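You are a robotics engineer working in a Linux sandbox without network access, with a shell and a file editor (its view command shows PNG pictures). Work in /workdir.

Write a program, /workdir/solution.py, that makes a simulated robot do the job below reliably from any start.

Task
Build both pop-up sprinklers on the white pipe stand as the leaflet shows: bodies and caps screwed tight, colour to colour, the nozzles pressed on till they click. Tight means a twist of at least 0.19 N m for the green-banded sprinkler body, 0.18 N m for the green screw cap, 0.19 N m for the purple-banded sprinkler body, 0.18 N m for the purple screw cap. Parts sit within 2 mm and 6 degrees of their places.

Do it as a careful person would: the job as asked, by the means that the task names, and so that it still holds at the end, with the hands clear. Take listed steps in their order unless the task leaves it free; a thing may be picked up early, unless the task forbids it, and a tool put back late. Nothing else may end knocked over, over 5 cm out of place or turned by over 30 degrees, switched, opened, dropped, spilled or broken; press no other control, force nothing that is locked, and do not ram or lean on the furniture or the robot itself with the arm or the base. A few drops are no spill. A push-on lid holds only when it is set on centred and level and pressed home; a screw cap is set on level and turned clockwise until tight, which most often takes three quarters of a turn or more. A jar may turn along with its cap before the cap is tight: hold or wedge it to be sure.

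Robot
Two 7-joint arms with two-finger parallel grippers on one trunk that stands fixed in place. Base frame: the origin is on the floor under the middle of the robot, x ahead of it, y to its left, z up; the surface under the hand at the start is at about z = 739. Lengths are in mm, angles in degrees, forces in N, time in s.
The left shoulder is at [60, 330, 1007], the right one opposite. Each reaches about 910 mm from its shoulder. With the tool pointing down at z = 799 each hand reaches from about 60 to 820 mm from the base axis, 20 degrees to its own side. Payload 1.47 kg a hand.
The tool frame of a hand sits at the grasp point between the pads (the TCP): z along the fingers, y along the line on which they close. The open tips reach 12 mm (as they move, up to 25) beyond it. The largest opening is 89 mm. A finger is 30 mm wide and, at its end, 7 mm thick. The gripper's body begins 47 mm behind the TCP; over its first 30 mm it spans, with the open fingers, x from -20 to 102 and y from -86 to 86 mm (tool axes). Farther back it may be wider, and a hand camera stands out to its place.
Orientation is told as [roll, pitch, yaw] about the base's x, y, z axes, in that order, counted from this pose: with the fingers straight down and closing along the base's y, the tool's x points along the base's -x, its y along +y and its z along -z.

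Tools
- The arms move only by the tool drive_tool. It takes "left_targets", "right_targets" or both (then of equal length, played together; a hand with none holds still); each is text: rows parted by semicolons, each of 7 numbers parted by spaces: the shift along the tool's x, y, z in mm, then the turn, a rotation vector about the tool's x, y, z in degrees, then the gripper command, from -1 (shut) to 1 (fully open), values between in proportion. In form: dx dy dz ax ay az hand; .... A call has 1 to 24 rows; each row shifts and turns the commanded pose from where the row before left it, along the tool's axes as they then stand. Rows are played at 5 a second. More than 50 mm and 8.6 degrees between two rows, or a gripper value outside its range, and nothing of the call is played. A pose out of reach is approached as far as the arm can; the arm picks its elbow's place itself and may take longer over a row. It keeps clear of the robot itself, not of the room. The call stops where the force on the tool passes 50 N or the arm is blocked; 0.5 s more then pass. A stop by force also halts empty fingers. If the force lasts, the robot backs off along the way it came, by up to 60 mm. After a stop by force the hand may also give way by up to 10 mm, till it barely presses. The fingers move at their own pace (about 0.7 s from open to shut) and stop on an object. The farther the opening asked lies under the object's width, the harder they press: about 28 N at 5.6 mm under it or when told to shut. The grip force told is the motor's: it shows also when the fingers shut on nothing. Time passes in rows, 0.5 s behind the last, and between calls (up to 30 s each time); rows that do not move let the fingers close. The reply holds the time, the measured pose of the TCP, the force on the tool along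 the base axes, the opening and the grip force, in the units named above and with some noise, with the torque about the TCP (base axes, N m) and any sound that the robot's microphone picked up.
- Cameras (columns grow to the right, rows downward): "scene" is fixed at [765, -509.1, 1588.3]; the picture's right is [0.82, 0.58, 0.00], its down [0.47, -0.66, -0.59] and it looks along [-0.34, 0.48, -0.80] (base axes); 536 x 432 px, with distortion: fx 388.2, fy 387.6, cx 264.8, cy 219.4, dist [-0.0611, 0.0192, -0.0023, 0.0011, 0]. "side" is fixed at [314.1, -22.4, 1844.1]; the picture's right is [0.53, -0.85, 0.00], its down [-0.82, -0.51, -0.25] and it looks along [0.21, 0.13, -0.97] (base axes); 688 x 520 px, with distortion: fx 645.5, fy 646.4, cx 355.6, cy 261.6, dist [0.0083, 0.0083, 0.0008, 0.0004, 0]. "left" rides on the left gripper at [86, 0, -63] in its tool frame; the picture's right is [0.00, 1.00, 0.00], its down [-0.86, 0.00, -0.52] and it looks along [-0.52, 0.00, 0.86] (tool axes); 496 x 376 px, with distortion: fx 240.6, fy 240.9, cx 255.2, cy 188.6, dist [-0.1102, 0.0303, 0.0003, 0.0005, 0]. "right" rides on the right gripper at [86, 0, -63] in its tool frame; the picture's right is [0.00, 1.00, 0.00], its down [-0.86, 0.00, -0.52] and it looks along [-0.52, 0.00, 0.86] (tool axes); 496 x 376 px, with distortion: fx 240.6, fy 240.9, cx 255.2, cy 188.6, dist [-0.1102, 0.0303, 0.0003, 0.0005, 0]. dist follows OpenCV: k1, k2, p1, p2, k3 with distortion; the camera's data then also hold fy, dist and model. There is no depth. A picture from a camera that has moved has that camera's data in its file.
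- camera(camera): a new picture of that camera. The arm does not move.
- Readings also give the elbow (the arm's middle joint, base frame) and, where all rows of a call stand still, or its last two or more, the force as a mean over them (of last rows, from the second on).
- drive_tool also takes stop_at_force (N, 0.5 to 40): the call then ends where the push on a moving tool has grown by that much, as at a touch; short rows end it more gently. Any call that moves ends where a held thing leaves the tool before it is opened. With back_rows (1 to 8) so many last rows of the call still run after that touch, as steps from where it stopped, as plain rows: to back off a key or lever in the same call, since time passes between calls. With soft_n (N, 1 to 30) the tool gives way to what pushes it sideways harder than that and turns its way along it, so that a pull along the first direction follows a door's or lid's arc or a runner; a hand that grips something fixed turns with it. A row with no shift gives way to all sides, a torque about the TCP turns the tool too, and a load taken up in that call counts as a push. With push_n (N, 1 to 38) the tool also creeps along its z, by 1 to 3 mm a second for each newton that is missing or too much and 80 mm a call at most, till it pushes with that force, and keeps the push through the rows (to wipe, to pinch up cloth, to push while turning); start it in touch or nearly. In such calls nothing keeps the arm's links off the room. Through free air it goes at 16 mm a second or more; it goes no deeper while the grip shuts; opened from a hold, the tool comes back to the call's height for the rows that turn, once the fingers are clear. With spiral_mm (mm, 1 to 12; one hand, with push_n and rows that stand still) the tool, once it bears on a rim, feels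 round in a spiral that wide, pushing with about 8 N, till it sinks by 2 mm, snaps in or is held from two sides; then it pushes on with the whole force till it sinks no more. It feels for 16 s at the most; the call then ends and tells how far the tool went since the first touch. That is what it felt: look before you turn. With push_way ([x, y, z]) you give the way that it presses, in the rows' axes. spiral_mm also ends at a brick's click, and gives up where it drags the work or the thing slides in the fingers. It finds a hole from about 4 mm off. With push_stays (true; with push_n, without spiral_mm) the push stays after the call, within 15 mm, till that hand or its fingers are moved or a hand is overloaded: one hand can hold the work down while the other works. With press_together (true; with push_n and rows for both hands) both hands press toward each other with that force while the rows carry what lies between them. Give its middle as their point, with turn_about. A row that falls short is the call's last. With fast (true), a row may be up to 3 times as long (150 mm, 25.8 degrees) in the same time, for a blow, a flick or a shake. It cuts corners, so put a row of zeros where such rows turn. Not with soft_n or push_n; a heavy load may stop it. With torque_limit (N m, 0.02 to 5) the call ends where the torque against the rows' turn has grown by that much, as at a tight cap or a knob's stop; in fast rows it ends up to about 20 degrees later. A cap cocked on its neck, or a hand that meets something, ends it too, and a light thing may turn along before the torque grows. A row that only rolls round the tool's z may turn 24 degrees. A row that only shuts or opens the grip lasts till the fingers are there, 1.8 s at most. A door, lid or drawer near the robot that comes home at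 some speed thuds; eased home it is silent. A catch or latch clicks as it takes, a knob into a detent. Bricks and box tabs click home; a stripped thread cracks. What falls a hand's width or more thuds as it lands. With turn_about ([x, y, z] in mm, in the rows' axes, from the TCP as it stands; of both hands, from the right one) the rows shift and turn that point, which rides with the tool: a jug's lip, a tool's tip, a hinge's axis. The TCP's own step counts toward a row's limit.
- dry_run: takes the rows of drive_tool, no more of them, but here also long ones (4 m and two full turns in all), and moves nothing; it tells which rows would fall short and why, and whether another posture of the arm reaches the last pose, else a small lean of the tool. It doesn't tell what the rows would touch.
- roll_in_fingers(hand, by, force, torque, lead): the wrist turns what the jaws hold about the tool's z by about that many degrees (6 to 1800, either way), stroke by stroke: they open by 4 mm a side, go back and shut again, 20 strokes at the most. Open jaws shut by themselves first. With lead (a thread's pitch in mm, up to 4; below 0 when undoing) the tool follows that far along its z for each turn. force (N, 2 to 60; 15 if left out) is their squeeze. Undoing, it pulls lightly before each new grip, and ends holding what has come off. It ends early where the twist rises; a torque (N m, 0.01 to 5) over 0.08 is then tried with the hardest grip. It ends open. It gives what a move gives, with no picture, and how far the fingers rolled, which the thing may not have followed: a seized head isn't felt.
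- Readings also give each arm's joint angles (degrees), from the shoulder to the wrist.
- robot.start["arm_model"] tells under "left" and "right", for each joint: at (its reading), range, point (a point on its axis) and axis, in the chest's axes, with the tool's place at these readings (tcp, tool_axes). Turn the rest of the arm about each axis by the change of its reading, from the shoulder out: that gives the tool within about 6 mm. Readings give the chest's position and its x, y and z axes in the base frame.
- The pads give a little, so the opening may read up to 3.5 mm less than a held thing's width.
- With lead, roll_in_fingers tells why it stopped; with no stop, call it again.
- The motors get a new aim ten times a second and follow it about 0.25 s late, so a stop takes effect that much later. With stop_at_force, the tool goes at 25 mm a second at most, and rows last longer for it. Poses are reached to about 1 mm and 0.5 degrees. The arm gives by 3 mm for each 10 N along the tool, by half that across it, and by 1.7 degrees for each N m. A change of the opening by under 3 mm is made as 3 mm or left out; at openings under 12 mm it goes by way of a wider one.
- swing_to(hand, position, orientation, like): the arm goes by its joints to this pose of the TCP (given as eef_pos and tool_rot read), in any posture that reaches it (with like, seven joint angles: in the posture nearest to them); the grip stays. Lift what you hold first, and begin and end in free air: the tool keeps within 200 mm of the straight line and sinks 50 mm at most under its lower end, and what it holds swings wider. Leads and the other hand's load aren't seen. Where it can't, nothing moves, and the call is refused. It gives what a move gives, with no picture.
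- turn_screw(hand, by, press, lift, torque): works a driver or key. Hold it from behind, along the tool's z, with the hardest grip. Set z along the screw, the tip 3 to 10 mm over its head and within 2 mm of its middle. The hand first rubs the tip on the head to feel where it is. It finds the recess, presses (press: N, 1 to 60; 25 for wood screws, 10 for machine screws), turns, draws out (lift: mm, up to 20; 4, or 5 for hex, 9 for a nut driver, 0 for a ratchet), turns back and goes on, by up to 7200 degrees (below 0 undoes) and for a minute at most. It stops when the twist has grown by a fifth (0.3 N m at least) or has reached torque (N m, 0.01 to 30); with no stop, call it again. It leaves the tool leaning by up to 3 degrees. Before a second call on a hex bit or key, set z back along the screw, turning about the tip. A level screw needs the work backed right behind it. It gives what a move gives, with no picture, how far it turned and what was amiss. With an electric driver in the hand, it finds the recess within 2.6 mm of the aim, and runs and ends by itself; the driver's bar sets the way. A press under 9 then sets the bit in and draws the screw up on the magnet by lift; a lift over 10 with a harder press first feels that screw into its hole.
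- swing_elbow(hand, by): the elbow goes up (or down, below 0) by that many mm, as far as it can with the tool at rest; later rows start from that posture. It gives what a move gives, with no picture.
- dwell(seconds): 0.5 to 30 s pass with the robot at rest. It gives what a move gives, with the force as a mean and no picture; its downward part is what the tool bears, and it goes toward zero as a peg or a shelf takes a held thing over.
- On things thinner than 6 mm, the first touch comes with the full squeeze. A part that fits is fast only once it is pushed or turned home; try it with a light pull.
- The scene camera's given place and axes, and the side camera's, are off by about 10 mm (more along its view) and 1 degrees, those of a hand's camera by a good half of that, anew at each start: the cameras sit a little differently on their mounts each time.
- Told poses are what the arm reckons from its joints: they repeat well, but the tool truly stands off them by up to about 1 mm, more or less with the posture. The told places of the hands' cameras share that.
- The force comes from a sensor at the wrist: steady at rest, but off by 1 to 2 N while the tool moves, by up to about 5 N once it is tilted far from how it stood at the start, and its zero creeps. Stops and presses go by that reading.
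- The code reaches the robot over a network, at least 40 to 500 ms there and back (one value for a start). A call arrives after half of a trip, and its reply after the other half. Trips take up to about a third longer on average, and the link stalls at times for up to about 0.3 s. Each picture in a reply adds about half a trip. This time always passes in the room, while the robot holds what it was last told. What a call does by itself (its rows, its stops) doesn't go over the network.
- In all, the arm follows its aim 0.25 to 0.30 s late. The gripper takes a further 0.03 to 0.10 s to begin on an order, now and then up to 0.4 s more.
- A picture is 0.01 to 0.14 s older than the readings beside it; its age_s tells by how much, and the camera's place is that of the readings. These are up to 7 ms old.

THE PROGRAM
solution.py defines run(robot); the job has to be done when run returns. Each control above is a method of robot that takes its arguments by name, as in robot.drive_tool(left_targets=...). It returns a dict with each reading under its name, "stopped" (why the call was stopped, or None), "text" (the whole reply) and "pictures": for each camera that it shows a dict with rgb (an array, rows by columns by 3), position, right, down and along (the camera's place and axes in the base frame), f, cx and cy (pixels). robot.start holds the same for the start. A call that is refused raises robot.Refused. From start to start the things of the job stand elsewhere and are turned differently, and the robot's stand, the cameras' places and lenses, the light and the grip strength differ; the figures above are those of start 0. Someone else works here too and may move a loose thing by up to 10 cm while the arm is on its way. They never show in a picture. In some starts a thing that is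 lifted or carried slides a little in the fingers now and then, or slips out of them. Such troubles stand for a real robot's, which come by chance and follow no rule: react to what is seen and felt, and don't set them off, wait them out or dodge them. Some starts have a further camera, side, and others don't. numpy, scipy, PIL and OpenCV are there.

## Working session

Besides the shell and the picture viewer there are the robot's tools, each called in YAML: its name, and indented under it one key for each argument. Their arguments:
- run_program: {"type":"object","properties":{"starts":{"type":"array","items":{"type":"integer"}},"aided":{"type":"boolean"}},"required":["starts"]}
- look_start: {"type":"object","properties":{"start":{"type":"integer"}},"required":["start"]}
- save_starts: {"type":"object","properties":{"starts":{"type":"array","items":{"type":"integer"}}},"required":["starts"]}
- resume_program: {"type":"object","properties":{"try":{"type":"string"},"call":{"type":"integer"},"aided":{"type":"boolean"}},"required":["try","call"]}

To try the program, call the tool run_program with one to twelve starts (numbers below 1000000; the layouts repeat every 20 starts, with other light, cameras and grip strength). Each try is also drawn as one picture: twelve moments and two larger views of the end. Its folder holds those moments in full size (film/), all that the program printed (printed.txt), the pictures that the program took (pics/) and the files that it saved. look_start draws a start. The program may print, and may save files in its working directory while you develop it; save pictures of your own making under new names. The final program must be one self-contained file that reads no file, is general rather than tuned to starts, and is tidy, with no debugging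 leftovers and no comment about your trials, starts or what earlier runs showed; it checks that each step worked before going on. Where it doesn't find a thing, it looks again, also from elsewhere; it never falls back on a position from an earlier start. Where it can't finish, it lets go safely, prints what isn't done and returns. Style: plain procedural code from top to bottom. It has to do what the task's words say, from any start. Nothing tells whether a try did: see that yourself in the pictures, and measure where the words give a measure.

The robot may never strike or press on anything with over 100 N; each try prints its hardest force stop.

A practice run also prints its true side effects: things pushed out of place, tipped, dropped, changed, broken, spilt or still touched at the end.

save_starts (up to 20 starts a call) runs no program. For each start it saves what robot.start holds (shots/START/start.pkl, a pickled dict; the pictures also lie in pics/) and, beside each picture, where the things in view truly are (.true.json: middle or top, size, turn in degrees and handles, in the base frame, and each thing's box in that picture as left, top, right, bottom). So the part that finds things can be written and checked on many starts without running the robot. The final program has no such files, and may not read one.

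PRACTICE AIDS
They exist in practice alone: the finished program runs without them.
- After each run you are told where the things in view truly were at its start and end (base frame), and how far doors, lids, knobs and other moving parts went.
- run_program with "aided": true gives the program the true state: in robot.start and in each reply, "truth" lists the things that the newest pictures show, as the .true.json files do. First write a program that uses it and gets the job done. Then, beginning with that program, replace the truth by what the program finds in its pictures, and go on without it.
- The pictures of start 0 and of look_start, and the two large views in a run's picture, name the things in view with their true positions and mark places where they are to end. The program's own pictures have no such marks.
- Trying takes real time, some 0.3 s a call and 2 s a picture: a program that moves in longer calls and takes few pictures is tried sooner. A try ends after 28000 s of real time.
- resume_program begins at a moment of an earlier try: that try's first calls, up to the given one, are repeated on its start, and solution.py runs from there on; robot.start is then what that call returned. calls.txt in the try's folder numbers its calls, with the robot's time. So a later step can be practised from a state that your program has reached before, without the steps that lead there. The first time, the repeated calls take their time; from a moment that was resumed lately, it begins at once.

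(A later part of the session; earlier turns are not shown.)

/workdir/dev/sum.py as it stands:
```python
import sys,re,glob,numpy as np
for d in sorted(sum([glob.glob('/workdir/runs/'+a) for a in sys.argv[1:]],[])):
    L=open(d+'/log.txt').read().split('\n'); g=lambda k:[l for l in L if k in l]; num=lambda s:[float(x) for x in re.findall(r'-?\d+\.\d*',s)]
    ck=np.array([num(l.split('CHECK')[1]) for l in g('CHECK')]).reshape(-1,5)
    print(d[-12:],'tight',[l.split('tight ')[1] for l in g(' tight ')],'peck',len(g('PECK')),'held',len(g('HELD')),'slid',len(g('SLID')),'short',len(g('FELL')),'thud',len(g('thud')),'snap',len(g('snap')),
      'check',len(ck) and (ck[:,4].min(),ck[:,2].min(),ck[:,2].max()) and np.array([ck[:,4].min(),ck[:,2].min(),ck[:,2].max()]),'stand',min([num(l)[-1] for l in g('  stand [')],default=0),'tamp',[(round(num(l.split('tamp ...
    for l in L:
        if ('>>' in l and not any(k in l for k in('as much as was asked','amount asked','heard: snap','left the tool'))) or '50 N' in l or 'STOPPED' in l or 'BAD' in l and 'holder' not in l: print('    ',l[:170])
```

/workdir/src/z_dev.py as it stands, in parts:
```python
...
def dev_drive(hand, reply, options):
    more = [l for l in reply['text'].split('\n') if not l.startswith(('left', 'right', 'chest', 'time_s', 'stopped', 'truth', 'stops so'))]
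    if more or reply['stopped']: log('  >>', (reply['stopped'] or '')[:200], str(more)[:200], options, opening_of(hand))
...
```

```bash
cd /workdir && python3 dev/sum.py '022*'; grep -c HIGH runs/022*/log.txt; grep -n -A200 'PLAN filter' runs/022_start71/log.txt | grep -v 'survey \(holder\|yellow\|red\)' | cut -c1-190 | head -130
```

```text
/022_start60 tight ['0.31 3', '0.31 3', '0.33 3', '0.34 3'] peck 0 held 0 slid 1 short 0 thud 1 snap 2 check [ 1.17 -0.25  1.66] stand 1.3 tamp [(11, 0.3), (12, 1.2), (28, -0.1)]
/022_start65 tight ['0.34 3', '0.33 3', '0.32 6', '0.34 3'] peck 6 held 0 slid 1 short 0 thud 0 snap 2 check [ 1.27 -1.02  0.93] stand 1.32 tamp [(10, 0.2), (10, 0.4), (24, -0.4)]
/022_start67 tight ['0.31 3', '0.32 3', '0.35 3', '0.32 3'] peck 2 held 0 slid 1 short 1 thud 0 snap 2 check [ 1.17 -1.42  1.29] stand 1.29 tamp [(9, 0.4), (9, 0.7), (25, -0.4)]
/022_start68 tight ['0.32 3', '0.32 3', '0.34 3', '0.33 3'] peck 0 held 0 slid 0 short 0 thud 0 snap 2 check [ 1.27 -0.45  1.21] stand 1.33 tamp [(8, 0.7), (10, 0.5), (24, 0.1), (22, -0.1)]
/022_start69 tight ['0.31 3', '0.31 6', '0.31 3', '0.36 3'] peck 4 held 0 slid 2 short 0 thud 0 snap 2 check [ 1.35 -0.66  1.46] stand 1.34 tamp [(9, 0.9), (10, 1.5)]
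/022_start71 tight ['0.33 3', '0.31 3', '0.31 3', '0.31 3'] peck 0 held 0 slid 1 short 1 thud 0 snap 0 check [ 0.48 -1.38  0.85] stand 1.31 tamp [(9, -1.8), (8, 0.5)]
     [2486 p177]   >>  ['the left forearm leant on something, up to 7 N'] {} 27.6
     [2486 p177]   >>  ['the left forearm leant on something, up to 15 N'] {} 27.6
     [2487 p177]   >>  ['the left forearm leant on something, up to 21 N'] {} 27.6
     [2488 p177]   >>  ['the left forearm leant on something, up to 28 N'] {} 27.6
     [2489 p177]   >>  ['the left forearm leant on something, up to 40 N', 'hardest press of base, trunk or arm so far: 39 N'] {} 27.6
     [2490 p177]   >> stopped in row 1 (left hand): the arm was blocked (forearm on something outside); the commanded pose is now the measured one ['the left forearm leant on 
     [2491 p177]   >>  ['the left forearm leant on something, up to 26 N', 'hardest press of base, trunk or arm so far: 57 N'] {} 27.6
     [2492 p177]   >>  ['the left forearm leant on something, up to 42 N', 'hardest press of base, trunk or arm so far: 57 N'] {} 27.6
     [2492 p177]   >>  ['hardest press of base, trunk or arm so far: 57 N'] {} 18.0
     [2494 p177]   >>  ['hardest press of base, trunk or arm so far: 57 N'] {} 13.3
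     [2496 p178]   >>  ['hardest press of base, trunk or arm so far: 57 N'] {} 13.3
     [2504 p178]   >>  ['hardest press of base, trunk or arm so far: 57 N'] {} 13.3
     [2509 p178]   >>  ['hardest press of base, trunk or arm so far: 57 N'] {} 13.3
     [2510 p178]   >>  ['hardest press of base, trunk or arm so far: 57 N'] {} 13.3
     [2512 p179]   >>  ['hardest press of base, trunk or arm so far: 57 N'] {} 13.3
     [2514 p179]   >>  ['hardest press of base, trunk or arm so far: 57 N'] {'stop_at_force': 4} 13.3
     [2514 p179]   >>  ['hardest press of base, trunk or arm so far: 57 N'] {} 13.3
     [2515 p179]   >>  ['hardest press of base, trunk or arm so far: 57 N'] {} 13.3
     [2516 p179]   >>  ['hardest press of base, trunk or arm so far: 57 N'] {} 13.3
     [2517 p179]   >>  ['hardest press of base, trunk or arm so far: 57 N'] {} 13.3
     [2518 p179]   >>  ['hardest press of base, trunk or arm so far: 57 N'] {} 13.3
     [2519 p179]   >>  ['hardest press of base, trunk or arm so far: 57 N'] {} 13.3
     [2519 p179]   >>  ['hardest press of base, trunk or arm so far: 57 N'] {} 13.3
     [2520 p179]   >>  ['hardest press of base, trunk or arm so far: 57 N'] {} 27.6
     [2522 p179]   >>  ['hardest press of base, trunk or arm so far: 57 N'] {} 27.6
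     [2524 p179]   >>  ['hardest press of base, trunk or arm so far: 57 N'] {} 27.6
     [2525 p179]   >>  ['hardest press of base, trunk or arm so far: 57 N'] {} 0.0
     [2527 p179]   >>  ['hardest press of base, trunk or arm so far: 57 N'] {'stop_at_force': 4} 0.0
     [2528 p179]   >>  ['hardest press of base, trunk or arm so far: 57 N'] {} 0.0
     [2529 p179]   >>  ['hardest press of base, trunk or arm so far: 57 N'] {} 0.0
     [2530 p179]   >>  ['hardest press of base, trunk or arm so far: 57 N'] {} 0.0
     [2532 p179]   >>  ['hardest press of base, trunk or arm so far: 57 N'] {} 0.0
     [2532 p179]   >>  ['hardest press of base, trunk or arm so far: 57 N'] {} 0.0
     [2538 p179]   >>  ['hardest press of base, trunk or arm so far: 57 N'] {} 0.0
     [2539 p179]   >>  ['hardest press of base, trunk or arm so far: 57 N'] {} 88.7
     [2545 p180]   >>  ['hardest press of base, trunk or arm so far: 57 N'] {} 88.7
     [2555 p181]   >>  ['hardest press of base, trunk or arm so far: 57 N'] {} 88.7
     [2557 p181]   >>  ['hardest press of base, trunk or arm so far: 57 N'] {} 88.7
     [2560 p182]   >>  ['hardest press of base, trunk or arm so far: 57 N'] {} 88.7
     [2563 p182]   >>  ['hardest press of base, trunk or arm so far: 57 N'] {} 88.7
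     [2564 p182]   >>  ['hardest press of base, trunk or arm so far: 57 N'] {} 88.7
     [2567 p183]   >>  ['hardest press of base, trunk or arm so far: 57 N'] {} 88.7
     [2569 p183]   >>  ['hardest press of base, trunk or arm so far: 57 N'] {} 88.7
     [2571 p183]   >>  ['hardest press of base, trunk or arm so far: 57 N'] {} 88.7
     [2573 p184]   >>  ['hardest press of base, trunk or arm so far: 57 N'] {} 88.7
     [2578 p184]   >>  ['hardest press of base, trunk or arm so far: 57 N'] {} 88.7
     [2579 p184]   >>  ['hardest press of base, trunk or arm so far: 57 N'] {} 88.7
     [2581 p185]   >>  ['hardest press of base, trunk or arm so far: 57 N'] {} 88.7
     [2586 p185]   >>  ['hardest press of base, trunk or arm so far: 57 N'] {} 88.7
     [2587 p185]   >>  ['hardest press of base, trunk or arm so far: 57 N'] {} 88.7
     [2590 p186]   >>  ['hardest press of base, trunk or arm so far: 57 N'] {} 88.7
     [2595 p186]   >>  ['hardest press of base, trunk or arm so far: 57 N'] {} 88.7
     [2596 p186]   >>  ['hardest press of base, trunk or arm so far: 57 N'] {} 88.7
     [2598 p187]   >>  ['hardest press of base, trunk or arm so far: 57 N'] {} 88.7
     [2602 p187]   >>  ['hardest press of base, trunk or arm so far: 57 N'] {} 88.7
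     [2605 p187]   >>  ['hardest press of base, trunk or arm so far: 57 N'] {} 88.7
     [2607 p187]   >>  ['hardest press of base, trunk or arm so far: 57 N'] {} 88.7
     [2610 p188]   >>  ['hardest press of base, trunk or arm so far: 57 N'] {} 88.3
     [2612 p188]   >>  ['hardest press of base, trunk or arm so far: 57 N'] {} 88.3
     [2614 p188]   >>  ['hardest press of base, trunk or arm so far: 57 N'] {} 88.7
     [2617 p189]   >>  ['hardest press of base, trunk or arm so far: 57 N'] {} 88.3
     [2619 p189]   >>  ['hardest press of base, trunk or arm so far: 57 N'] {} 88.3
     [2620 p189]   >>  ['hardest press of base, trunk or arm so far: 57 N'] {} 88.3
     [2623 p190]   >>  ['hardest press of base, trunk or arm so far: 57 N'] {} 88.7
     [2628 p190]   >>  ['hardest press of base, trunk or arm so far: 57 N'] {} 88.3
     [2629 p190]   >>  ['hardest press of base, trunk or arm so far: 57 N'] {} 88.7
     [2631 p191]   >>  ['hardest press of base, trunk or arm so far: 57 N'] {} 88.3
     [2636 p191]   >>  ['hardest press of base, trunk or arm so far: 57 N'] {} 88.7
     [2637 p191]   >>  ['hardest press of base, trunk or arm so far: 57 N'] {} 88.7
     [2640 p192]   >>  ['hardest press of base, trunk or arm so far: 57 N'] {} 88.3
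     [2644 p192]   >>  ['hardest press of base, trunk or arm so far: 57 N'] {} 88.7
     [2646 p192]   >>  ['hardest press of base, trunk or arm so far: 57 N'] {} 88.7
     [2647 p193]    survey filter [415. 139. 760.] 0 score 0.33 0.48 1.02 err 33.1 BAD
     [2663 p193]   >>  ['hardest press of base, trunk or arm so far: 57 N'] {} 88.7
     [2666 p193]   >>  ['hardest press of base, trunk or arm so far: 57 N'] {} 88.3
     [2670 p193]   >>  ['hardest press of base, trunk or arm so far: 57 N'] {} 88.7
     [2671 p193]   >>  ['hardest press of base, trunk or arm so far: 57 N'] {} 88.7
     [2674 p194]   >>  ['hardest press of base, trunk or arm so far: 57 N'] {} 88.7
     [2676 p194]   >>  ['hardest press of base, trunk or arm so far: 57 N'] {} 88.7
     [2678 p194]   >>  ['hardest press of base, trunk or arm so far: 57 N'] {} 88.7
     [2680 p195]   >>  ['hardest press of base, trunk or arm so far: 57 N'] {} 88.7
     [2683 p195]   >>  ['hardest press of base, trunk or arm so far: 57 N'] {} 88.7
     [2684 p195]   >>  ['hardest press of base, trunk or arm so far: 57 N'] {} 88.7
     [2687 p196]   >>  ['hardest press of base, trunk or arm so far: 57 N'] {} 88.7
     [2691 p196]   >>  ['hardest press of base, trunk or arm so far: 57 N'] {} 88.7
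     [2692 p196]   >>  ['hardest press of base, trunk or arm so far: 57 N'] {} 88.7
     [2694 p197]   >>  ['hardest press of base, trunk or arm so far: 57 N'] {} 88.7
     [2699 p197]   >>  ['hardest press of base, trunk or arm so far: 57 N'] {} 88.7
     [2701 p197]   >>  ['hardest press of base, trunk or arm so far: 57 N'] {} 88.7
     [2703 p198]   >>  ['hardest press of base, trunk or arm so far: 57 N'] {} 88.7
     [2708 p198]   >>  ['hardest press of base, trunk or arm so far: 57 N'] {} 88.7
     [2709 p198]   >>  ['hardest press of base, trunk or arm so far: 57 N'] {} 88.7
     [2711 p199]   >>  ['hardest press of base, trunk or arm so far: 57 N'] {} 88.7
     [2715 p199]   >>  ['hardest press of base, trunk or arm so far: 57 N'] {} 88.7
     [2719 p199]   >>  ['hardest press of base, trunk or arm so far: 57 N'] {} 88.7
     [2721 p199]   >>  ['hardest press of base, trunk or arm so far: 57 N'] {} 88.7
     [2724 p200]   >>  ['hardest press of base, trunk or arm so far: 57 N'] {} 88.3
     [2727 p200]   >>  ['hardest press of base, trunk or arm so far: 57 N'] {} 88.3
     [2728 p200]   >>  ['hardest press of base, trunk or arm so far: 57 N'] {} 88.7
     [2731 p201]   >>  ['hardest press of base, trunk or arm so far: 57 N'] {} 88.7
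     [2733 p201]   >>  ['hardest press of base, trunk or arm so far: 57 N'] {} 88.7
     [2735 p201]   >>  ['hardest press of base, trunk or arm so far: 57 N'] {} 88.7
     [2737 p202]   >>  ['hardest press of base, trunk or arm so far: 57 N'] {} 88.7
     [2742 p202]   >>  ['hardest press of base, trunk or arm so far: 57 N'] {} 88.7
     [2743 p202]   >>  ['hardest press of base, trunk or arm so far: 57 N'] {} 88.7
     [2745 p203]   >>  ['hardest press of base, trunk or arm so far: 57 N'] {} 88.3
     [2750 p203]   >>  ['hardest press of base, trunk or arm so far: 57 N'] {} 88.7
     [2752 p203]   >>  ['hardest press of base, trunk or arm so far: 57 N'] {} 88.7
     [2755 p204]   >>  ['hardest press of base, trunk or arm so far: 57 N'] {} 88.7
     [2759 p204]   >>  ['hardest press of base, trunk or arm so far: 57 N'] {} 88.7
     [2760 p204]   >>  ['hardest press of base, trunk or arm so far: 57 N'] {} 88.3
     [2761 p205]    survey filter [412. 166. 759.] 20 score 0.36 0.41 0.92 err 27.5 BAD
     [2776 p205]   >>  ['hardest press of base, trunk or arm so far: 57 N'] {} 88.3
     [2780 p205]   >>  ['hardest press of base, trunk or arm so far: 57 N'] {} 88.7
     [2784 p205]   >>  ['hardest press of base, trunk or arm so far: 57 N'] {} 88.7
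     [2785 p205]   >>  ['hardest press of base, trunk or arm so far: 57 N'] {} 88.7
     [2788 p206]   >>  ['hardest press of base, trunk or arm so far: 57 N'] {} 88.7
     [2791 p206]   >>  ['hardest press of base, trunk or arm so far: 57 N'] {} 88.7
     [2792 p206]   >>  ['hardest press of base, trunk or arm so far: 57 N'] {} 88.7
     [2795 p207]   >>  ['hardest press of base, trunk or arm so far: 57 N'] {} 88.7
     [2797 p207]   >>  ['hardest press of base, trunk or arm so far: 57 N'] {} 88.7
     [2799 p207]   >>  ['hardest press of base, trunk or arm so far: 57 N'] {} 88.7
     [2801 p208]   >>  ['hardest press of base, trunk or arm so far: 57 N'] {} 88.7
     [2806 p208]   >>  ['hardest press of base, trunk or arm so far: 57 N'] {} 88.7
     [2807 p208]   >>  ['hardest press of base, trunk or arm so far: 57 N'] {} 88.7
     [2809 p209]   >>  ['hardest press of base, trunk or arm so far: 57 N'] {} 88.7
     [2814 p209]   >>  ['hardest press of base, trunk or arm so far: 57 N'] {} 88.7
     [2815 p209]   >>  ['hardest press of base, trunk or arm so far: 57 N'] {} 88.7
     [2818 p210]   >>  ['hardest press of base, trunk or arm so far: 57 N'] {} 88.7
     [2823 p210]   >>  ['hardest press of base, trunk or arm so far: 57 N'] {} 88.7
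     [2824 p210]   >>  ['hardest press of base, trunk or arm so far: 57 N'] {} 88.7
     [2826 p211]   >>  ['hardest press of base, trunk or arm so far: 57 N'] {} 88.7
     [2830 p211]   >>  ['hardest press of base, trunk or arm so far: 57 N'] {} 88.7
     [2834 p211]   >>  ['hardest press of base, trunk or arm so far: 57 N'] {} 88.7
     [2835 p211]   >>  ['hardest press of base, trunk or arm so far: 57 N'] {} 88.7
     [2838 p212]   >>  ['hardest press of base, trunk or arm so far: 57 N'] {} 88.3
     [2840 p212]   >>  ['hardest press of base, trunk or arm so far: 57 N'] {} 88.7
     [2842 p212]   >>  ['hardest press of base, trunk or arm so far: 57 N'] {} 88.7
     [2845 p213]   >>  ['hardest press of base, trunk or arm so far: 57 N'] {} 88.7
     [2848 p213]   >>  ['hardest press of base, trunk or arm so far: 57 N'] {} 88.7
     [2850 p213]   >>  ['hardest press of base, trunk or arm so far: 57 N'] {} 88.7
     [2852 p214]   >>  ['hardest press of base, trunk or arm so far: 57 N'] {} 88.7
     [2857 p214]   >>  ['hardest press of base, trunk or arm so far: 57 N'] {} 88.7
     [2858 p214]   >>  ['hardest press of base, trunk or arm so far: 57 N'] {} 88.3
     [2861 p215]   >>  ['hardest press of base, trunk or arm so far: 57 N'] {} 88.7
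     [2865 p215]   >>  ['hardest press of base, trunk or arm so far: 57 N'] {} 88.7
     [2867 p215]   >>  ['hardest press of base, trunk or arm so far: 57 N'] {} 88.7
     [2869 p216]   >>  ['hardest press of base, trunk or arm so far: 57 N'] {} 88.7
     [2874 p216]   >>  ['hardest press of base, trunk or arm so far: 57 N'] {} 88.7
     [2875 p216]   >>  ['hardest press of base, trunk or arm so far: 57 N'] {} 88.7
     [2876 p217]    survey filter [414. 140. 756.] 90 score 0.35 0.41 0.93 err 32.7 BAD
     [2892 p217]   >>  ['hardest press of base, trunk or arm so far: 57 N'] {} 88.7
     [2896 p217]   >>  ['hardest press of base, trunk or arm so far: 57 N'] {} 88.7
     [2899 p217]   >>  ['hardest press of base, trunk or arm so far: 57 N'] {} 88.7
     [2901 p217]   >>  ['hardest press of base, trunk or arm so far: 57 N'] {} 88.7
     [2904 p218]   >>  ['hardest press of base, trunk or arm so far: 57 N'] {} 88.7
     [2908 p218]   >>  ['hardest press of base, trunk or arm so far: 57 N'] {} 88.7
     [2909 p218]   >>  ['hardest press of base, trunk or arm so far: 57 N'] {} 88.7
     [2912 p219]   >>  ['hardest press of base, trunk or arm so far: 57 N'] {} 88.7
     [2915 p219]   >>  ['hardest press of base, trunk or arm so far: 57 N'] {} 88.7
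     [2916 p219]   >>  ['hardest press of base, trunk or arm so far: 57 N'] {} 88.7
     [2919 p220]   >>  ['hardest press of base, trunk or arm so far: 57 N'] {} 88.7
     [2924 p220]   >>  ['hardest press of base, trunk or arm so far: 57 N'] {} 88.7
< truncated lines 170-1206 >
...  >>  ['hardest press of base, trunk or arm so far: 57 N'] {} 88.3
     [5983 p534]   >>  ['hardest press of base, trunk or arm so far: 57 N'] {} 88.7
     [5984 p534]   >>  ['hardest press of base, trunk or arm so far: 57 N'] {} 88.7
     [5987 p535]   >>  ['hardest press of base, trunk or arm so far: 57 N'] {} 88.7
     [5992 p535]   >>  ['hardest press of base, trunk or arm so far: 57 N'] {} 88.7
     [5993 p535]   >>  ['hardest press of base, trunk or arm so far: 57 N'] {} 88.7
     [5996 p536]   >>  ['hardest press of base, trunk or arm so far: 57 N'] {} 88.3
     [6001 p536]   >>  ['hardest press of base, trunk or arm so far: 57 N'] {} 88.7
     [6002 p536]   >>  ['hardest press of base, trunk or arm so far: 57 N'] {} 88.3
     [6005 p537]   >>  ['hardest press of base, trunk or arm so far: 57 N'] {} 88.3
     [6010 p537]   >>  ['hardest press of base, trunk or arm so far: 57 N'] {} 88.7
     [6011 p537]   >>  ['hardest press of base, trunk or arm so far: 57 N'] {} 88.7
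     [6012 p538]    survey filter [412. 159. 761.] 102 score 0.33 0.43 0.94 err 13.6 BAD
     [6026 p538]   >>  ['hardest press of base, trunk or arm so far: 57 N'] {} 88.3
     [6030 p538]   >>  ['hardest press of base, trunk or arm so far: 57 N'] {} 88.7
     [6034 p538]   >>  ['hardest press of base, trunk or arm so far: 57 N'] {} 88.7
     [6035 p538]   >>  ['hardest press of base, trunk or arm so far: 57 N'] {} 88.7
     [6038 p539]   >>  ['hardest press of base, trunk or arm so far: 57 N'] {} 88.7
     [6041 p539]   >>  ['hardest press of base, trunk or arm so far: 57 N'] {} 88.7
     [6042 p539]   >>  ['hardest press of base, trunk or arm so far: 57 N'] {} 88.7
     [6045 p540]   >>  ['hardest press of base, trunk or arm so far: 57 N'] {} 88.7
     [6048 p540]   >>  ['hardest press of base, trunk or arm so far: 57 N'] {} 88.7
     [6049 p540]   >>  ['hardest press of base, trunk or arm so far: 57 N'] {} 88.7
     [6052 p541]   >>  ['hardest press of base, trunk or arm so far: 57 N'] {} 88.7
     [6056 p541]   >>  ['hardest press of base, trunk or arm so far: 57 N'] {} 88.7
     [6058 p541]   >>  ['hardest press of base, trunk or arm so far: 57 N'] {} 88.7
     [6060 p542]   >>  ['hardest press of base, trunk or arm so far: 57 N'] {} 88.7
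     [6065 p542]   >>  ['hardest press of base, trunk or arm so far: 57 N'] {} 88.7
     [6067 p542]   >>  ['hardest press of base, trunk or arm so far: 57 N'] {} 88.7
     [6069 p543]   >>  ['hardest press of base, trunk or arm so far: 57 N'] {} 88.7
     [6074 p543]   >>  ['hardest press of base, trunk or arm so far: 57 N'] {} 88.7
     [6075 p543]   >>  ['hardest press of base, trunk or arm so far: 57 N'] {} 88.7
     [6077 p544]   >>  ['hardest press of base, trunk or arm so far: 57 N'] {} 88.7
     [6081 p544]   >>  ['hardest press of base, trunk or arm so far: 57 N'] {} 88.7
     [6086 p544]   >>  ['hardest press of base, trunk or arm so far: 57 N'] {} 88.7
     [6087 p544]   >>  ['hardest press of base, trunk or arm so far: 57 N'] {} 88.7
     [6090 p545]   >>  ['hardest press of base, trunk or arm so far: 57 N'] {} 88.3
     [6093 p545]   >>  ['hardest press of base, trunk or arm so far: 57 N'] {} 88.3
     [6095 p545]   >>  ['hardest press of base, trunk or arm so far: 57 N'] {} 88.3
     [6098 p546]   >>  ['hardest press of base, trunk or arm so far: 57 N'] {} 88.7
     [6100 p546]   >>  ['hardest press of base, trunk or arm so far: 57 N'] {} 88.3
     [6101 p546]   >>  ['hardest press of base, trunk or arm so far: 57 N'] {} 88.7
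     [6104 p547]   >>  ['hardest press of base, trunk or arm so far: 57 N'] {} 88.7
     [6109 p547]   >>  ['hardest press of base, trunk or arm so far: 57 N'] {} 88.7
     [6110 p547]   >>  ['hardest press of base, trunk or arm so far: 57 N'] {} 88.7
     [6112 p548]   >>  ['hardest press of base, trunk or arm so far: 57 N'] {} 88.7
     [6116 p548]   >>  ['hardest press of base, trunk or arm so far: 57 N'] {} 88.7
     [6118 p548]   >>  ['hardest press of base, trunk or arm so far: 57 N'] {} 88.7
     [6121 p549]   >>  ['hardest press of base, trunk or arm so far: 57 N'] {} 88.7
     [6125 p549]   >>  ['hardest press of base, trunk or arm so far: 57 N'] {} 88.3
     [6126 p549]   >>  ['hardest press of base, trunk or arm so far: 57 N'] {} 88.7
     [6127 p550]    survey filter [410. 167. 756.] 90 score 0.36 0.44 0.89 err 19.0 BAD
     [6127 p550] STOPPED the filter of the purple sprinkler could not be fitted
     [6142 p550]   >>  ['hardest press of base, trunk or arm so far: 57 N'] {} 88.3
     [6146 p550]   >>  ['hardest press of base, trunk or arm so far: 57 N'] {} 88.7
runs/022_start60/log.txt:0
runs/022_start65/log.txt:0
runs/022_start67/log.txt:0
runs/022_start68/log.txt:0
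runs/022_start69/log.txt:0
runs/022_start71/log.txt:0
239:[2096 p138] PLAN filter [667. -68. 749.] 9 ('right', (0.0, 22.068587564931505, 1), True)
240-[2124 p140]   near (0.99, 'stand')
241-[2124 p140]   stand [-0.3 -0.  -0.3] 1.37
242-[2140 p142]   near (0.98, 'holder')
243-[2140 p142]    close filter [667. -68. 760.] 0 score 0.84 0.95 1.78 err 0.3 
244-[2146 p143]   low [-0.08  0.01 -0.09] z -0.66 0.9 0.79 0.9
245-[2151 p143]   gripped 12.7 13.4 [ 0.16 -0.1   0.14  0.03 -0.3   0.1 ] [0. 0. 0. 0. 0. 0.] [-0.1 -0.2 -0. ]
246-[2152 p144]   load [ 0.4  0.2 -0.   2.5] [0.85] [0.85] -0.6 12.7
247-[2157 p144]   >> stopped in row 7 (right hand): the held thing left the tool; the commanded pose is now the measured one [] {} 0.0
248-[2157 p144] RETRY the filter has left the fingers
249-[2170 p145]   TRUTH nozzle filter [635.0, -32.0, 754.0] -152.0 82 [744.0, 765.0]
250-[2174 p145] FELL SHORT left [ 660.  110. 1070.    0.    0.    0.] [ 663.  125. 1068.    1.   -0.    0.] [175.2 -58.3 -94.2  38.3 -66.1 111.8  37.9] None
255-[2271 p156]    survey filter [306. 363. 761.] 0 score 0.79 0.93 1.8 err 1.0 
256-[2271 p156]    survey filter [633. -31. 756.] 90 score 0.73 0.65 1.4 err 2.4 
257-[2271 p156] table 749.2 stand [424.5 218.2 748.6] 0.18 0.76
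258:[2271 p156] PLAN filter [632. -20. 756.] 119 ('right', (45.0, 94.12022726441513, 1), True)
259-[2301 p158]   near (0.98, 'filter')
260-[2301 p158]   stand [-0.3 -0.2 -0.1] 1.5
261-[2318 p160]   near (0.8, 'filter')
262-[2318 p160]    close filter [633. -32. 756.] 90 score 0.84 0.68 1.43 err 1.9 
263-[2318 p160] RETRY the filter lies otherwise than it seemed
264:[2318 p160] PLAN filter [637. -42. 756.] 116 ('left', (45.0, 288.69686803458535, 1), True)
265-[2342 p162]   near (0.94, 'filter')
266-[2342 p162]   stand [0.6 0.3 0.2] 1.5
267-[2359 p164]   near (0.92, 'red nozzle')
268-[2359 p164]    close filter [634. -30. 756.] 90 score 0.82 0.63 1.48 err 2.8 
269-[2359 p164] RETRY the filter lies otherwise than it seemed
270:[2359 p164] PLAN filter [630. -19. 756.] 118 ('right', (45.0, 111.17172227552618, 1), True)
271-[2388 p166]   near (0.96, 'filter')
272-[2388 p166]   stand [-0.3  0.  -0.3] 1.53
273-[2406 p168]   near (0.9, 'filter')
274-[2406 p168]    close filter [634. -31. 760.] 0 score 0.67 0.78 1.44 err 2.0 
275-[2406 p168] RETRY the filter lies otherwise than it seemed
276:[2406 p168] PLAN filter [634. -31. 749.] 8 ('right', (0.0, 386.3359739078039, 1), True)
277-[2418 p170]   near (0.99, 'stand')
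278-[2418 p170]   stand [-0.1 -0.   0.3] 1.36
279-[2434 p172]   near (0.81, 'filter')
280-[2434 p172]    close filter [634. -32. 756.] 90 score 0.86 0.73 1.59 err 1.4 
281-[2434 p172] RETRY the filter lies otherwise than it seemed
282:[2434 p172] PLAN filter [637. -42. 756.] 116 ('left', (45.0, 289.03680967749744, 1), True)
283-[2457 p174]   near (0.92, 'filter')
284-[2457 p174]   stand [0.2 0.  0.3] 1.51
285-[2474 p176]   near (0.94, 'filter')
286-[2474 p176]    close filter [634. -32. 756.] 90 score 0.86 0.67 1.44 err 1.3 
287-[2482 p177]   low [ 0.6  -0.27 -0.28] z -0.37 0.62 0.62 0.99
288-[2486 p177]   >>  ['the left forearm leant on something, up to 7 N'] {} 27.6
289-[2486 p177]   >>  ['the left forearm leant on something, up to 15 N'] {} 27.6
290-[2487 p177]   >>  ['the left forearm leant on something, up to 21 N'] {} 27.6
291-[2488 p177]   >>  ['the left forearm leant on something, up to 28 N'] {} 27.6
292-[2489 p177]   >>  ['the left forearm leant on something, up to 40 N', 'hardest press of base, trunk or arm so far: 39 N'] {} 27.6
293-[2490 p177]   >> stopped in row 1 (left hand): the arm was blocked (forearm on something outside); the commanded pose is now the measured one ['the left forearm leant on something, up to
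294-[2491 p177]   >>  ['the left forearm leant on something, up to 26 N', 'hardest press of base, trunk or arm so far: 57 N'] {} 27.6
295-[2492 p177]   >>  ['the left forearm leant on something, up to 42 N', 'hardest press of base, trunk or arm so far: 57 N'] {} 27.6
296-[2492 p177]   >>  ['hardest press of base, trunk or arm so far: 57 N'] {} 18.0
297-[2494 p177]   >>  ['hardest press of base, trunk or arm so far: 57 N'] {} 13.3
298-[2494 p177]   gripped 13.3 13.4 [  -6.27   -2.55   -0.88 -359.27    1.39    1.02] [ 0.5   0.5  -0.2   0.43 -0.07  0.2 ] [-2.6 -1.2  4.6]
299-[2495 p178]   TRUTH white pipe stand [397.0, 210.0, 775.0] 101.0 0 [749.0, 802.0]
300-[2495 p178]   TRUTH short riser stem [425.0, 154.0, 857.0] -34.0 0 [807.0, 906.0]
301-[2495 p178]   TRUTH short riser spring [424.0, 154.0, 841.0] 37.0 0 [811.0, 871.0]
302-[2495 p178]   TRUTH wiper seal [401.0, 271.0, 913.0] -63.0 0 [906.0, 920.0]
303-[2495 p178]   TRUTH tall riser stem [401.0, 272.0, 874.0] 147.0 0 [807.0, 941.0]
304-[2495 p178]   TRUTH tall riser spring [401.0, 273.0, 858.0] -31.0 0 [811.0, 906.0]
305-[2495 p178]   TRUTH wiper seal [424.0, 155.0, 878.0] -62.0 0 [871.0, 885.0]
306-[2495 p178]   TRUTH load off [-0.6 -2.5  1.8] tilt 82 90.2
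307-[2495 p178]   TRUTH green-banded sprinkler body [424.0, 154.0, 834.0] 30.0 0 [791.0, 876.0]
308-[2495 p178]   TRUTH green screw cap [424.0, 154.0, 875.0] 10.0 0 [866.0, 884.0]
309-[2495 p178]   TRUTH purple-banded sprinkler body [400.0, 271.0, 851.0] -118.0 0 [791.0, 911.0]
310-[2495 p178]   TRUTH purple screw cap [400.0, 271.0, 910.0] 64.0 0 [901.0, 919.0]
311-[2495 p178]   load [-3.9  3.1 -0.   3.3] [0.56] [0.41] 0.4 13.3
312-[2496 p178]   >>  ['hardest press of base, trunk or arm so far: 57 N'] {} 13.3
313-[2504 p178]   >>  ['hardest press of base, trunk or arm so far: 57 N'] {} 13.3
314-[2509 p178]   >>  ['hardest press of base, trunk or arm so far: 57 N'] {} 13.3
315-[2510 p178]   >>  ['hardest press of base, trunk or arm so far: 57 N'] {} 13.3
316-[2511 p179]   TRUTH load off [-0.2 -2.5  1.4] tilt 16 0.0
317-[2511 p179]   load [-6.2  5.9 -0.1 15.6] [0.81] [0.45] -0.2 13.3
318-[2511 p179]   aim [-0.18 -0.02 -0.  ] 0.52 [0.77 0.22 0.  ] 0.6
319-[2512 p179]   >>  ['hardest press of base, trunk or arm so far: 57 N'] {} 13.3
320-[2514 p179]   >>  ['hardest press of base, trunk or arm so far: 57 N'] {'stop_at_force': 4} 13.3
321-[2514 p179]   >>  ['hardest press of base, trunk or arm so far: 57 N'] {} 13.3
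322-[2515 p179]   >>  ['hardest press of base, trunk or arm so far: 57 N'] {} 13.3
323-[2516 p179]   >>  ['hardest press of base, trunk or arm so far: 57 N'] {} 13.3
324-[2517 p179]   >>  ['hardest press of base, trunk or arm so far: 57 N'] {} 13.3
325-[2518 p179]   >>  ['hardest press of base, trunk or arm so far: 57 N'] {} 13.3
326-[2519 p179]   >>  ['hardest press of base, trunk or arm so far: 57 N'] {} 13.3
327-[2519 p179]   >>  ['hardest press of base, trunk or arm so far: 57 N'] {} 13.3
328-[2519 p179]   FITTED filter [ 0.4 -0.7 16.5] [-0.4  0.2 -0.3] False
329-[2520 p179]   >>  ['hardest press of base, trunk or arm so far: 57 N'] {} 27.6
330-[2522 p179]   >>  ['hardest press of base, trunk or arm so far: 57 N'] {} 27.6
331-[2524 p179]   >>  ['hardest press of base, trunk or arm so far: 57 N'] {} 27.6
332-[2525 p179]   >>  ['hardest press of base, trunk or arm so far: 57 N'] {} 0.0
333-[2527 p179]   >>  ['hardest press of base, trunk or arm so far: 57 N'] {'stop_at_force': 4} 0.0
334-[2528 p179]   >>  ['hardest press of base, trunk or arm so far: 57 N'] {} 0.0
335-[2529 p179]   >>  ['hardest press of base, trunk or arm so far: 57 N'] {} 0.0
336-[2530 p179]   >>  ['hardest press of base, trunk or arm so far: 57 N'] {} 0.0
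337-[2530 p179]   tamp [-0.5  0.6  8.7] -1.8 False
338-[2532 p179]   >>  ['hardest press of base, trunk or arm so far: 57 N'] {} 0.0
339-[2532 p179]   >>  ['hardest press of base, trunk or arm so far: 57 N'] {} 0.0
340-[2538 p179]   >>  ['hardest press of base, trunk or arm so far: 57 N'] {} 0.0
341-[2539 p179]   >>  ['hardest press of base, trunk or arm so far: 57 N'] {} 88.7
342-[2540 p180]   TRUTH nozzle filter [439.0, 162.0, 895.0] -170.0 0 [884.0, 906.0]
343-[2545 p180]   >>  ['hardest press of base, trunk or arm so far: 57 N'] {} 88.7
344-[2546 p181]   near (0.78, 'stand')
345-[2546 p181]   stand [-12.7  -5.7  -0.2] 1.4
346-[2546 p181]   CHECK [0.3  0.36 0.64] 0.48 0.48
347-[2546 p181] RETRY the filter is not on the green post
348-[2555 p181]   >>  ['hardest press of base, trunk or arm so far: 57 N'] {} 88.7
349-[2557 p181]   >>  ['hardest press of base, trunk or arm so far: 57 N'] {} 88.7
350-[2560 p182]   >>  ['hardest press of base, trunk or arm so far: 57 N'] {} 88.7
351-[2563 p182]   >>  ['hardest press of base, trunk or arm so far: 57 N'] {} 88.7
352-[2564 p182]   >>  ['hardest press of base, trunk or arm so far: 57 N'] {} 88.7
353-[2567 p183]   >>  ['hardest press of base, trunk or arm so far: 57 N'] {} 88.7
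354-[2569 p183]   >>  ['hardest press of base, trunk or arm so far: 57 N'] {} 88.7
355-[2571 p183]   >>  ['hardest press of base, trunk or arm so far: 57 N'] {} 88.7
356-[2573 p184]   >>  ['hardest press of base, trunk or arm so far: 57 N'] {} 88.7
357-[2578 p184]   >>  ['hardest press of base, trunk or arm so far: 57 N'] {} 88.7
358-[2579 p184]   >>  ['hardest press of base, trunk or arm so far: 57 N'] {} 88.7
359-[2581 p185]   >>  ['hardest press of base, trunk or arm so far: 57 N'] {} 88.7
360-[2586 p185]   >>  ['hardest press of base, trunk or arm so far: 57 N'] {} 88.7
361-[2587 p185]   >>  ['hardest press of base, trunk or arm so far: 57 N'] {} 88.7
362-[2590 p186]   >>  ['hardest press of base, trunk or arm so far: 57 N'] {} 88.7
363-[2595 p186]   >>  ['hardest press of base, trunk or arm so far: 57 N'] {} 88.7
364-[2596 p186]   >>  ['hardest press of base, trunk or arm so far: 57 N'] {} 88.7
365-[2598 p187]   >>  ['hardest press of base, trunk or arm so far: 57 N'] {} 88.7
366-[2602 p187]   >>  ['hardest press of base, trunk or arm so far: 57 N'] {} 88.7
367-[2605 p187]   >>  ['hardest press of base, trunk or arm so far: 57 N'] {} 88.7
368-[2607 p187]   >>  ['hardest press of base, trunk or arm so far: 57 N'] {} 88.7
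369-[2610 p188]   >>  ['hardest press of base, trunk or arm so far: 57 N'] {} 88.3
370-[2612 p188]   >>  ['hardest press of base, trunk or arm so far: 57 N'] {} 88.3
371-[2614 p188]   >>  ['hardest press of base, trunk or arm so far: 57 N'] {} 88.7
372-[2617 p189]   >>  ['hardest press of base, trunk or arm so far: 57 N'] {} 88.3
```

```bash
cd /workdir && sed -i "s/'truth', 'stops so'))/'truth', 'stops so', 'hardest'))/" src/z_dev.py && sed -i "/>>  \['hardest press/d" runs/022_start71/log.txt && grep -n -B8 -A3 'PECK' runs/022_start65/log.txt | cut -c1-170 | head -60; echo; grep -n -B6 -A3 'PECK' runs/022_start69/log.txt | cut -c1-170 | head -40
```

```text
137-[1240 p82]   stand [0.3 0.5 0.2] 1.43
138-[1256 p84]   near (0.92, 'filter')
139-[1256 p84]    close seal [ 697. -353.  740.] 0 score 0.94 0.95 1.73 err 0.4 
140-[1260 p85]   low [-0.03  0.37  0.58] z 0.37 0.87 0.85 1.0
141-[1271 p85]   gripped 23.4 24 [ 0.24 -0.71  0.1  -0.35  0.   -0.  ] [0.1 0.1 0.  0.  0.  0. ] [-0.1 -0.2  0.2]
142-[1272 p86]   load [-0.2 -0.2 -0.1  1.3] [0.61] [0.61] 0.4 23.4
143-[1291 p87]   load [-1.1  0.5 -0.   2.9] [0.65] [0.57] 0.5 23.4
144-[1291 p87]   aim [ 0.37  0.44 -0.  ] 0.65 [-1.49  0.23  0.  ] 0.67
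145:[1333 p87]   PECK 0.8 0
146-[1349 p87]   FITTED seal [ 0.2 -0.1  0.4] [-3.6 -1.7 24.4] False
147-[1370 p88]   TRUTH wiper seal [608.0, -93.0, 863.0] 90.0 0 [856.0, 870.0]
148-[1376 p89]   near (0.98, 'stand')
--
258-[2303 p142]    close filter [495. -20. 740.] 90 score 0.87 0.61 1.47 err 1.0 
259-[2311 p143]   low [ 0.02  0.12 -0.24] z -0.43 0.62 0.57 1.0
260-[2318 p143]   gripped 12.9 13.4 [  -0.      0.23   -0.26 -359.67    0.07    0.4 ] [0. 0. 0. 0. 0. 0.] [ 0.   0.2 -0.2]
261-[2319 p144]   TRUTH load off [-0.8  0.5  0.8] tilt 82 90.0
262-[2319 p144]   load [-4.9  2.  -0.1 -2.1] [0.74] [0.54] 1.8 12.9
263-[2343 p145]   TRUTH load off [-1.4  0.4  1.4] tilt 8 0.5
264-[2343 p145]   load [-6.2  3.9 -0.1 -0.4] [0.8] [0.54] 1.2 12.9
265-[2343 p145]   aim [-0.35 -0.07 -0.01] 0.56 [ 0.62 -0.84  0.  ] 0.69
266:[2355 p145]   PECK 0.8 0
267:[2362 p145]   PECK 0.8 180
268:[2371 p145]   PECK 0.8 60
269:[2377 p145]   PECK 0.8 240
270:[2384 p145]   PECK 0.8 120
271-[2390 p145]   FITTED filter [-1.1 -0.9 16. ] [-1.6  0.3 -0.4] False
272-[2402 p145]   tamp [-0.6 -0.4 10. ] 0.4 False
273-[2412 p146]   TRUTH nozzle filter [620.0, 27.0, 916.0] 131.0 0 [905.0, 927.0]

92-[825 p52]    close short stem [411. 402. 793.] 0 score 0.71 0.82 1.69 err 0.5 
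93-[830 p53]   low [ 0.07 -0.14 -0.03] z 0.44 0.82 0.83 1.0
94-[838 p53]   gripped 16.4 16.6 [   0.56   -0.4    -0.24 -359.69    0.1     0.1 ] [0. 0. 0. 0. 0. 0.] [-0.1 -0.1  0.5]
95-[839 p54]   load [-0.3 -0.1 -0.   0.6] [0.84] [0.85] 0.5 16.4
96-[853 p55]   load [-0.5  0.4  0.5  0.7] [0.8] [0.78] 0.2 16.4
97-[853 p55]   aim [0.4  0.01 0.  ] 0.67 [0. 0. 0.] 0.67
98:[864 p55]   PECK 0.8 0
99:[870 p55]   PECK 0.8 180
100-[899 p55]   FITTED short stem [ 0.6 -0.7 -0. ] [-0.6  0.   3.5] False
101-[912 p56]   TRUTH short riser stem [527.0, 276.0, 851.0] -40.0 0 [801.0, 900.0]
102-[918 p57]   near (0.95, 'filter')
--
139-[1194 p79]    close tall spring [ 483. -222.  802.] 0 score 0.48 0.85 1.64 err 0.9 
140-[1201 p80]   low [-0.22  0.05  0.28] z -0.4 0.82 0.86 0.82
141-[1210 p80]   gripped 22.8 22.4 [  -0.64   -0.3    -0.2  -359.83   -0.4    -0.  ] [ 0.1 -0.1 -0.3  0.   0.  -0.1] [0.3 0.4 0.2]
142-[1212 p81]   load [ 0.3 -0.7 -0.4  0.4] [0.81] [0.81] 0.3 22.8
143-[1235 p82]   load [-0.4 -0.4 -0.5  0.6] [0.79] [0.79] 0.8 22.8
144-[1235 p82]   aim [ 0.22 -0.07 -0.  ] 0.77 [-0.26 -0.1   0.01] 0.76
145:[1249 p82]   PECK 0.8 0
146:[1255 p82]   PECK 0.8 180
147-[1291 p82]   FITTED tall spring [ 0.  -0.1 21.7] [ 0.4  0.4 -0.5] False
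148-[1302 p83]   TRUTH tall riser spring [546.0, 157.0, 853.0] -41.0 0 [805.0, 900.0]
149-[1308 p84]   near (0.86, 'filter')
```

```bash
cd /workdir && grep -n -B14 'tight 0.32 6' runs/022_start65/log.txt | cut -c1-150 | grep -v TRUTH; grep -n -B9 'tight 0.31 6' runs/022_start69/log.txt | cut -c1-150| grep -v TRUTH; cat dev/st.py
```

```text
163-[1507 p98]   near (0.95, 'holder')
164-[1507 p98]   stand [-0.1  0.2  0. ] 1.35
165-[1507 p98]   CHECK [-0.12  0.33  0.43] 0.77 1.39
166-[1507 p98] PLAN green cap [678. 197. 733.] 10 ('left', (0.0, 35.87334357132258, 1), True)
167-[1527 p100]   near (0.98, 'stand')
168-[1527 p100]   stand [ 0.2 -0.1 -0.3] 1.4
169-[1546 p102]   near (0.82, 'filter')
170-[1546 p102]    close green cap [679. 197. 743.] 0 score 0.57 0.82 1.59 err 0.2 
171-[1552 p103]   low [ 0.03  0.11 -0.37] z -0.22 0.81 0.86 1.0
172-[1559 p103]   gripped 45.1 45.5 [ 0.4   0.1   0.39  0.03 -0.2  -0.3 ] [ 0.  -0.1  0.   0.   0.   0. ] [ 0.  -0.5 -0.4]
173-[1560 p104]   load [ 1.  -0.4  0.3 -0.1] [0.88] [0.86] -0.3 45.1
174-[1583 p105]   load [ 0.8 -0.2  0.1  0.7] [0.72] [0.7] -0.4 44.4
175-[1583 p105]   aim [ 0.77  0.77 -0.  ] 0.67 [-1.45 -0.28 -0.  ] 0.78
176-[1745 p105]   >> stopped in row 4 (left hand): the torque grew by the amount asked; the commanded pose is now the measured one [] {'torque_limit':
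177:[1756 p105]   tight 0.32 6
71-[569 p43]    close purple body [498. -29. 803.] 0 score 0.43 0.6 1.51 err 0.5 
72-[573 p44]   low [-0.03  0.07  0.02] z -0.32 0.61 0.63 0.99
73-[580 p44]   gripped 36.0 36.4 [-0.12  0.27 -0.25 -0.3  -0.3   0.1 ] [ 0.  -0.1  0.1  0.   0.   0. ] [ 0.2 -0.1  0. ]
74-[581 p45]   load [ 0.1 -0.2  0.3  0.1] [0.73] [0.73] 0.1 36.0
76-[596 p46]   load [-1.  12.5  0.1 -0.1] [0.65] [0.5] -11.2 36.0
77-[596 p46]   SLID -11.2
78-[596 p46]   aim [-0.09  0.04 -0.  ] 0.58 [0. 0. 0.] 0.58
79-[754 p46]   >> stopped in row 5 (right hand): the torque grew by the amount asked; the commanded pose is now the measured one [] {'torque_limit': 0
80:[762 p46]   tight 0.31 6
import sys,re
run,name=sys.argv[1:3]; a=int(sys.argv[3]) if len(sys.argv)>3 else 0; b=int(sys.argv[4]) if len(sys.argv)>4 else 99999; step=int(sys.argv[5]) if len(sys.argv)>5 else 1
L=[l for l in open(f'/workdir/runs/{run}/steps.txt') if name in l and a<=int(l[1:l.index(']')])<=b]
for l in L[::step]:
    n=re.findall(r'-?\d+\.?\d*',l); print(n[0],'p',*n[1:4],'y',round(float(n[4])),'F',*n[7:10],'T',*n[10:13],'w',n[13])
```

```bash
cd /workdir && python3 dev/st.py 022_start65 'green cap' 1600 1760 4; echo; python3 dev/st.py 022_start69 'purple body' 600 765 5
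```

```text
1600 p -0.2 0. 126. y 46 F -0.7 0.8 3.4 T -0.05 0.09 0.04 w 44.4
1606 p -0.1 0. 125.3 y -77 F -0.3 -2.4 4.1 T 0.57 0.11 0.03 w 44.4
1610 p 0.2 0.2 124.9 y -118 F 1.7 -2.1 0.9 T 0.39 -0.1 0.03 w 44.4
1622 p 0.3 0.2 125.1 y 46 F -0.5 0.5 4.5 T -0.03 0.19 0.03 w 45.8
1628 p 0.3 -0.6 123.6 y -118 F -3.4 -2. 3.6 T 0.36 -0.38 0.03 w 45.8
1632 p 0.2 -1. 123.6 y -118 F -1.1 -0.3 -0.3 T 0.28 -0.49 0.02 w 45.8
1644 p 0. -0.6 123.5 y 46 F -0.8 1.3 4.3 T 0.04 0.19 0.04 w 44.8
1649 p 0.1 -0.9 122.5 y -36 F -2.1 -1. 5.8 T 0.38 0.06 0.03 w 44.8
1654 p 0.1 -0.8 122.2 y -118 F -0.8 -2.1 1.5 T 0.23 -0.44 0.03 w 44.8
1666 p 0.1 -1. 122.3 y 46 F -0.8 0.9 3.8 T -0.03 0.17 -0.02 w 45.8
1671 p 0.2 -0.6 121.7 y -36 F -0.4 -1.9 5.2 T 0.37 0.3 0.03 w 45.8
1676 p 0.3 -0.7 121.2 y -118 F 1.3 -2.2 1.4 T 0.42 -0.12 0.02 w 45.8
1689 p -0.2 -0.9 121.3 y 46 F -0.1 -0. 3.4 T 0. 0.18 0.04 w 45.1
1695 p 0.4 -1. 120.3 y -77 F -2.7 -0.1 5.1 T 0.52 -0.09 0.03 w 45.1
1699 p 0.3 -1.3 119.8 y -118 F -0.7 -0.3 0.5 T 0.3 -0.39 0.03 w 45.1
1712 p 0.4 -1.5 119.8 y 46 F -0.2 1. 2.9 T -0.27 -0.17 -0.02 w 45.5
1715 p 0.5 -1.5 119.7 y 46 F 0.6 -0.5 4.5 T -0.24 -0.18 -0.04 w 45.5
1722 p 0.4 -1.2 118.4 y -118 F -1.7 -2.6 4.3 T 0.41 -0.24 0.03 w 45.5
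1726 p 0.2 -1.3 118.4 y -118 F 2.3 -1.9 0.2 T 0.28 -0.42 -0.03 w 45.5
1740 p 0.3 -1.7 118.4 y 46 F 0. 1.2 3.6 T 0. 0.22 -0. w 45.5
1745 p 0.2 -2.6 117.7 y -51 F 0.7 -2.2 -0.5 T 0.29 0.14 -0.1 w 45.5
1749 p 0.4 -2.6 117.7 y -51 F -1. 0.4 7.8 T 0.49 0.11 -0.02 w 45.5
1752 p 0.5 -2.8 117.7 y -51 F -0.1 -1.1 9.3 T 0.48 0.15 0.03 w 45.5
1756 p 0.3 -2.8 117.8 y -56 F 0.7 -1.2 9.8 T 0.45 0.22 0.32 w 45.5
1759 p 0.4 -2.8 117.8 y -57 F 3.5 -3.5 1.7 T 0.38 -0.11 0.18 w 45.5

600 p 0.5 -0.8 60.2 y 129 F 0.7 0.2 0.2 T -0.04 0.11 0.01 w 36.0
604 p -0.4 0.5 51.5 y 130 F -0. 0.6 0.4 T 0.03 0.17 0.01 w 36.0
608 p 0. 0.3 49.6 y 129 F 3.1 1. 3.7 T -0.21 0.09 -0. w 36.0
616 p 1.1 -0.8 48.5 y -35 F -1.3 -2.5 4.7 T -0.1 -0.02 0.05 w 36.0
633 p 0.9 -1.1 48.5 y 129 F 0.3 -0.5 4.2 T -0.02 0.13 0.02 w 37.2
641 p -0.5 -0.7 47.6 y -35 F 0.5 2.8 1.5 T -0.03 -0.08 0.05 w 37.2
647 p -0.2 -1.2 48. y -35 F -0.4 0.4 0.5 T -0.08 -0.07 -0. w 37.2
661 p 0.6 -1.2 48.2 y 129 F 1. 0.1 4.4 T -0.08 0.16 0.03 w 36.4
669 p 1.5 -1.7 47.5 y -34 F -0.3 0. 2.7 T -0.01 -0.1 0.04 w 36.4
682 p 0.9 -1.4 47.5 y 88 F -2.8 -1.4 4.9 T -0. 0.12 0.06 w 37.2
689 p 1.8 -1.4 46.9 y -35 F -0. 1. 1.4 T -0.02 -0.09 0.06 w 37.2
705 p 0.5 -0.9 46.8 y 88 F 2. 0.9 3.8 T 0.02 0.14 0.06 w 36.4
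712 p 0.6 -2.8 46.1 y -35 F -0.4 -2.1 1.8 T -0.03 -0.11 0.04 w 36.4
729 p -0.3 -3. 46.9 y 129 F 0.5 -0.3 4.7 T -0.08 0.18 0.02 w 37.2
737 p -0.9 -2.1 46.2 y -35 F -0.6 1.4 3.1 T -0.07 -0.11 0.03 w 37.2
752 p -0.2 -1.5 46.5 y 88 F 0.2 -0.9 4.4 T -0. 0.11 0.05 w 36.8
758 p 0.7 -2.1 46.3 y 51 F -1.5 -2. 8.5 T -0.06 0.09 -0.13 w 36.4
762 p 0.9 -2.1 46.3 y 48 F 0.6 0.4 7.3 T 0. -0.12 0.31 w 36.4
```

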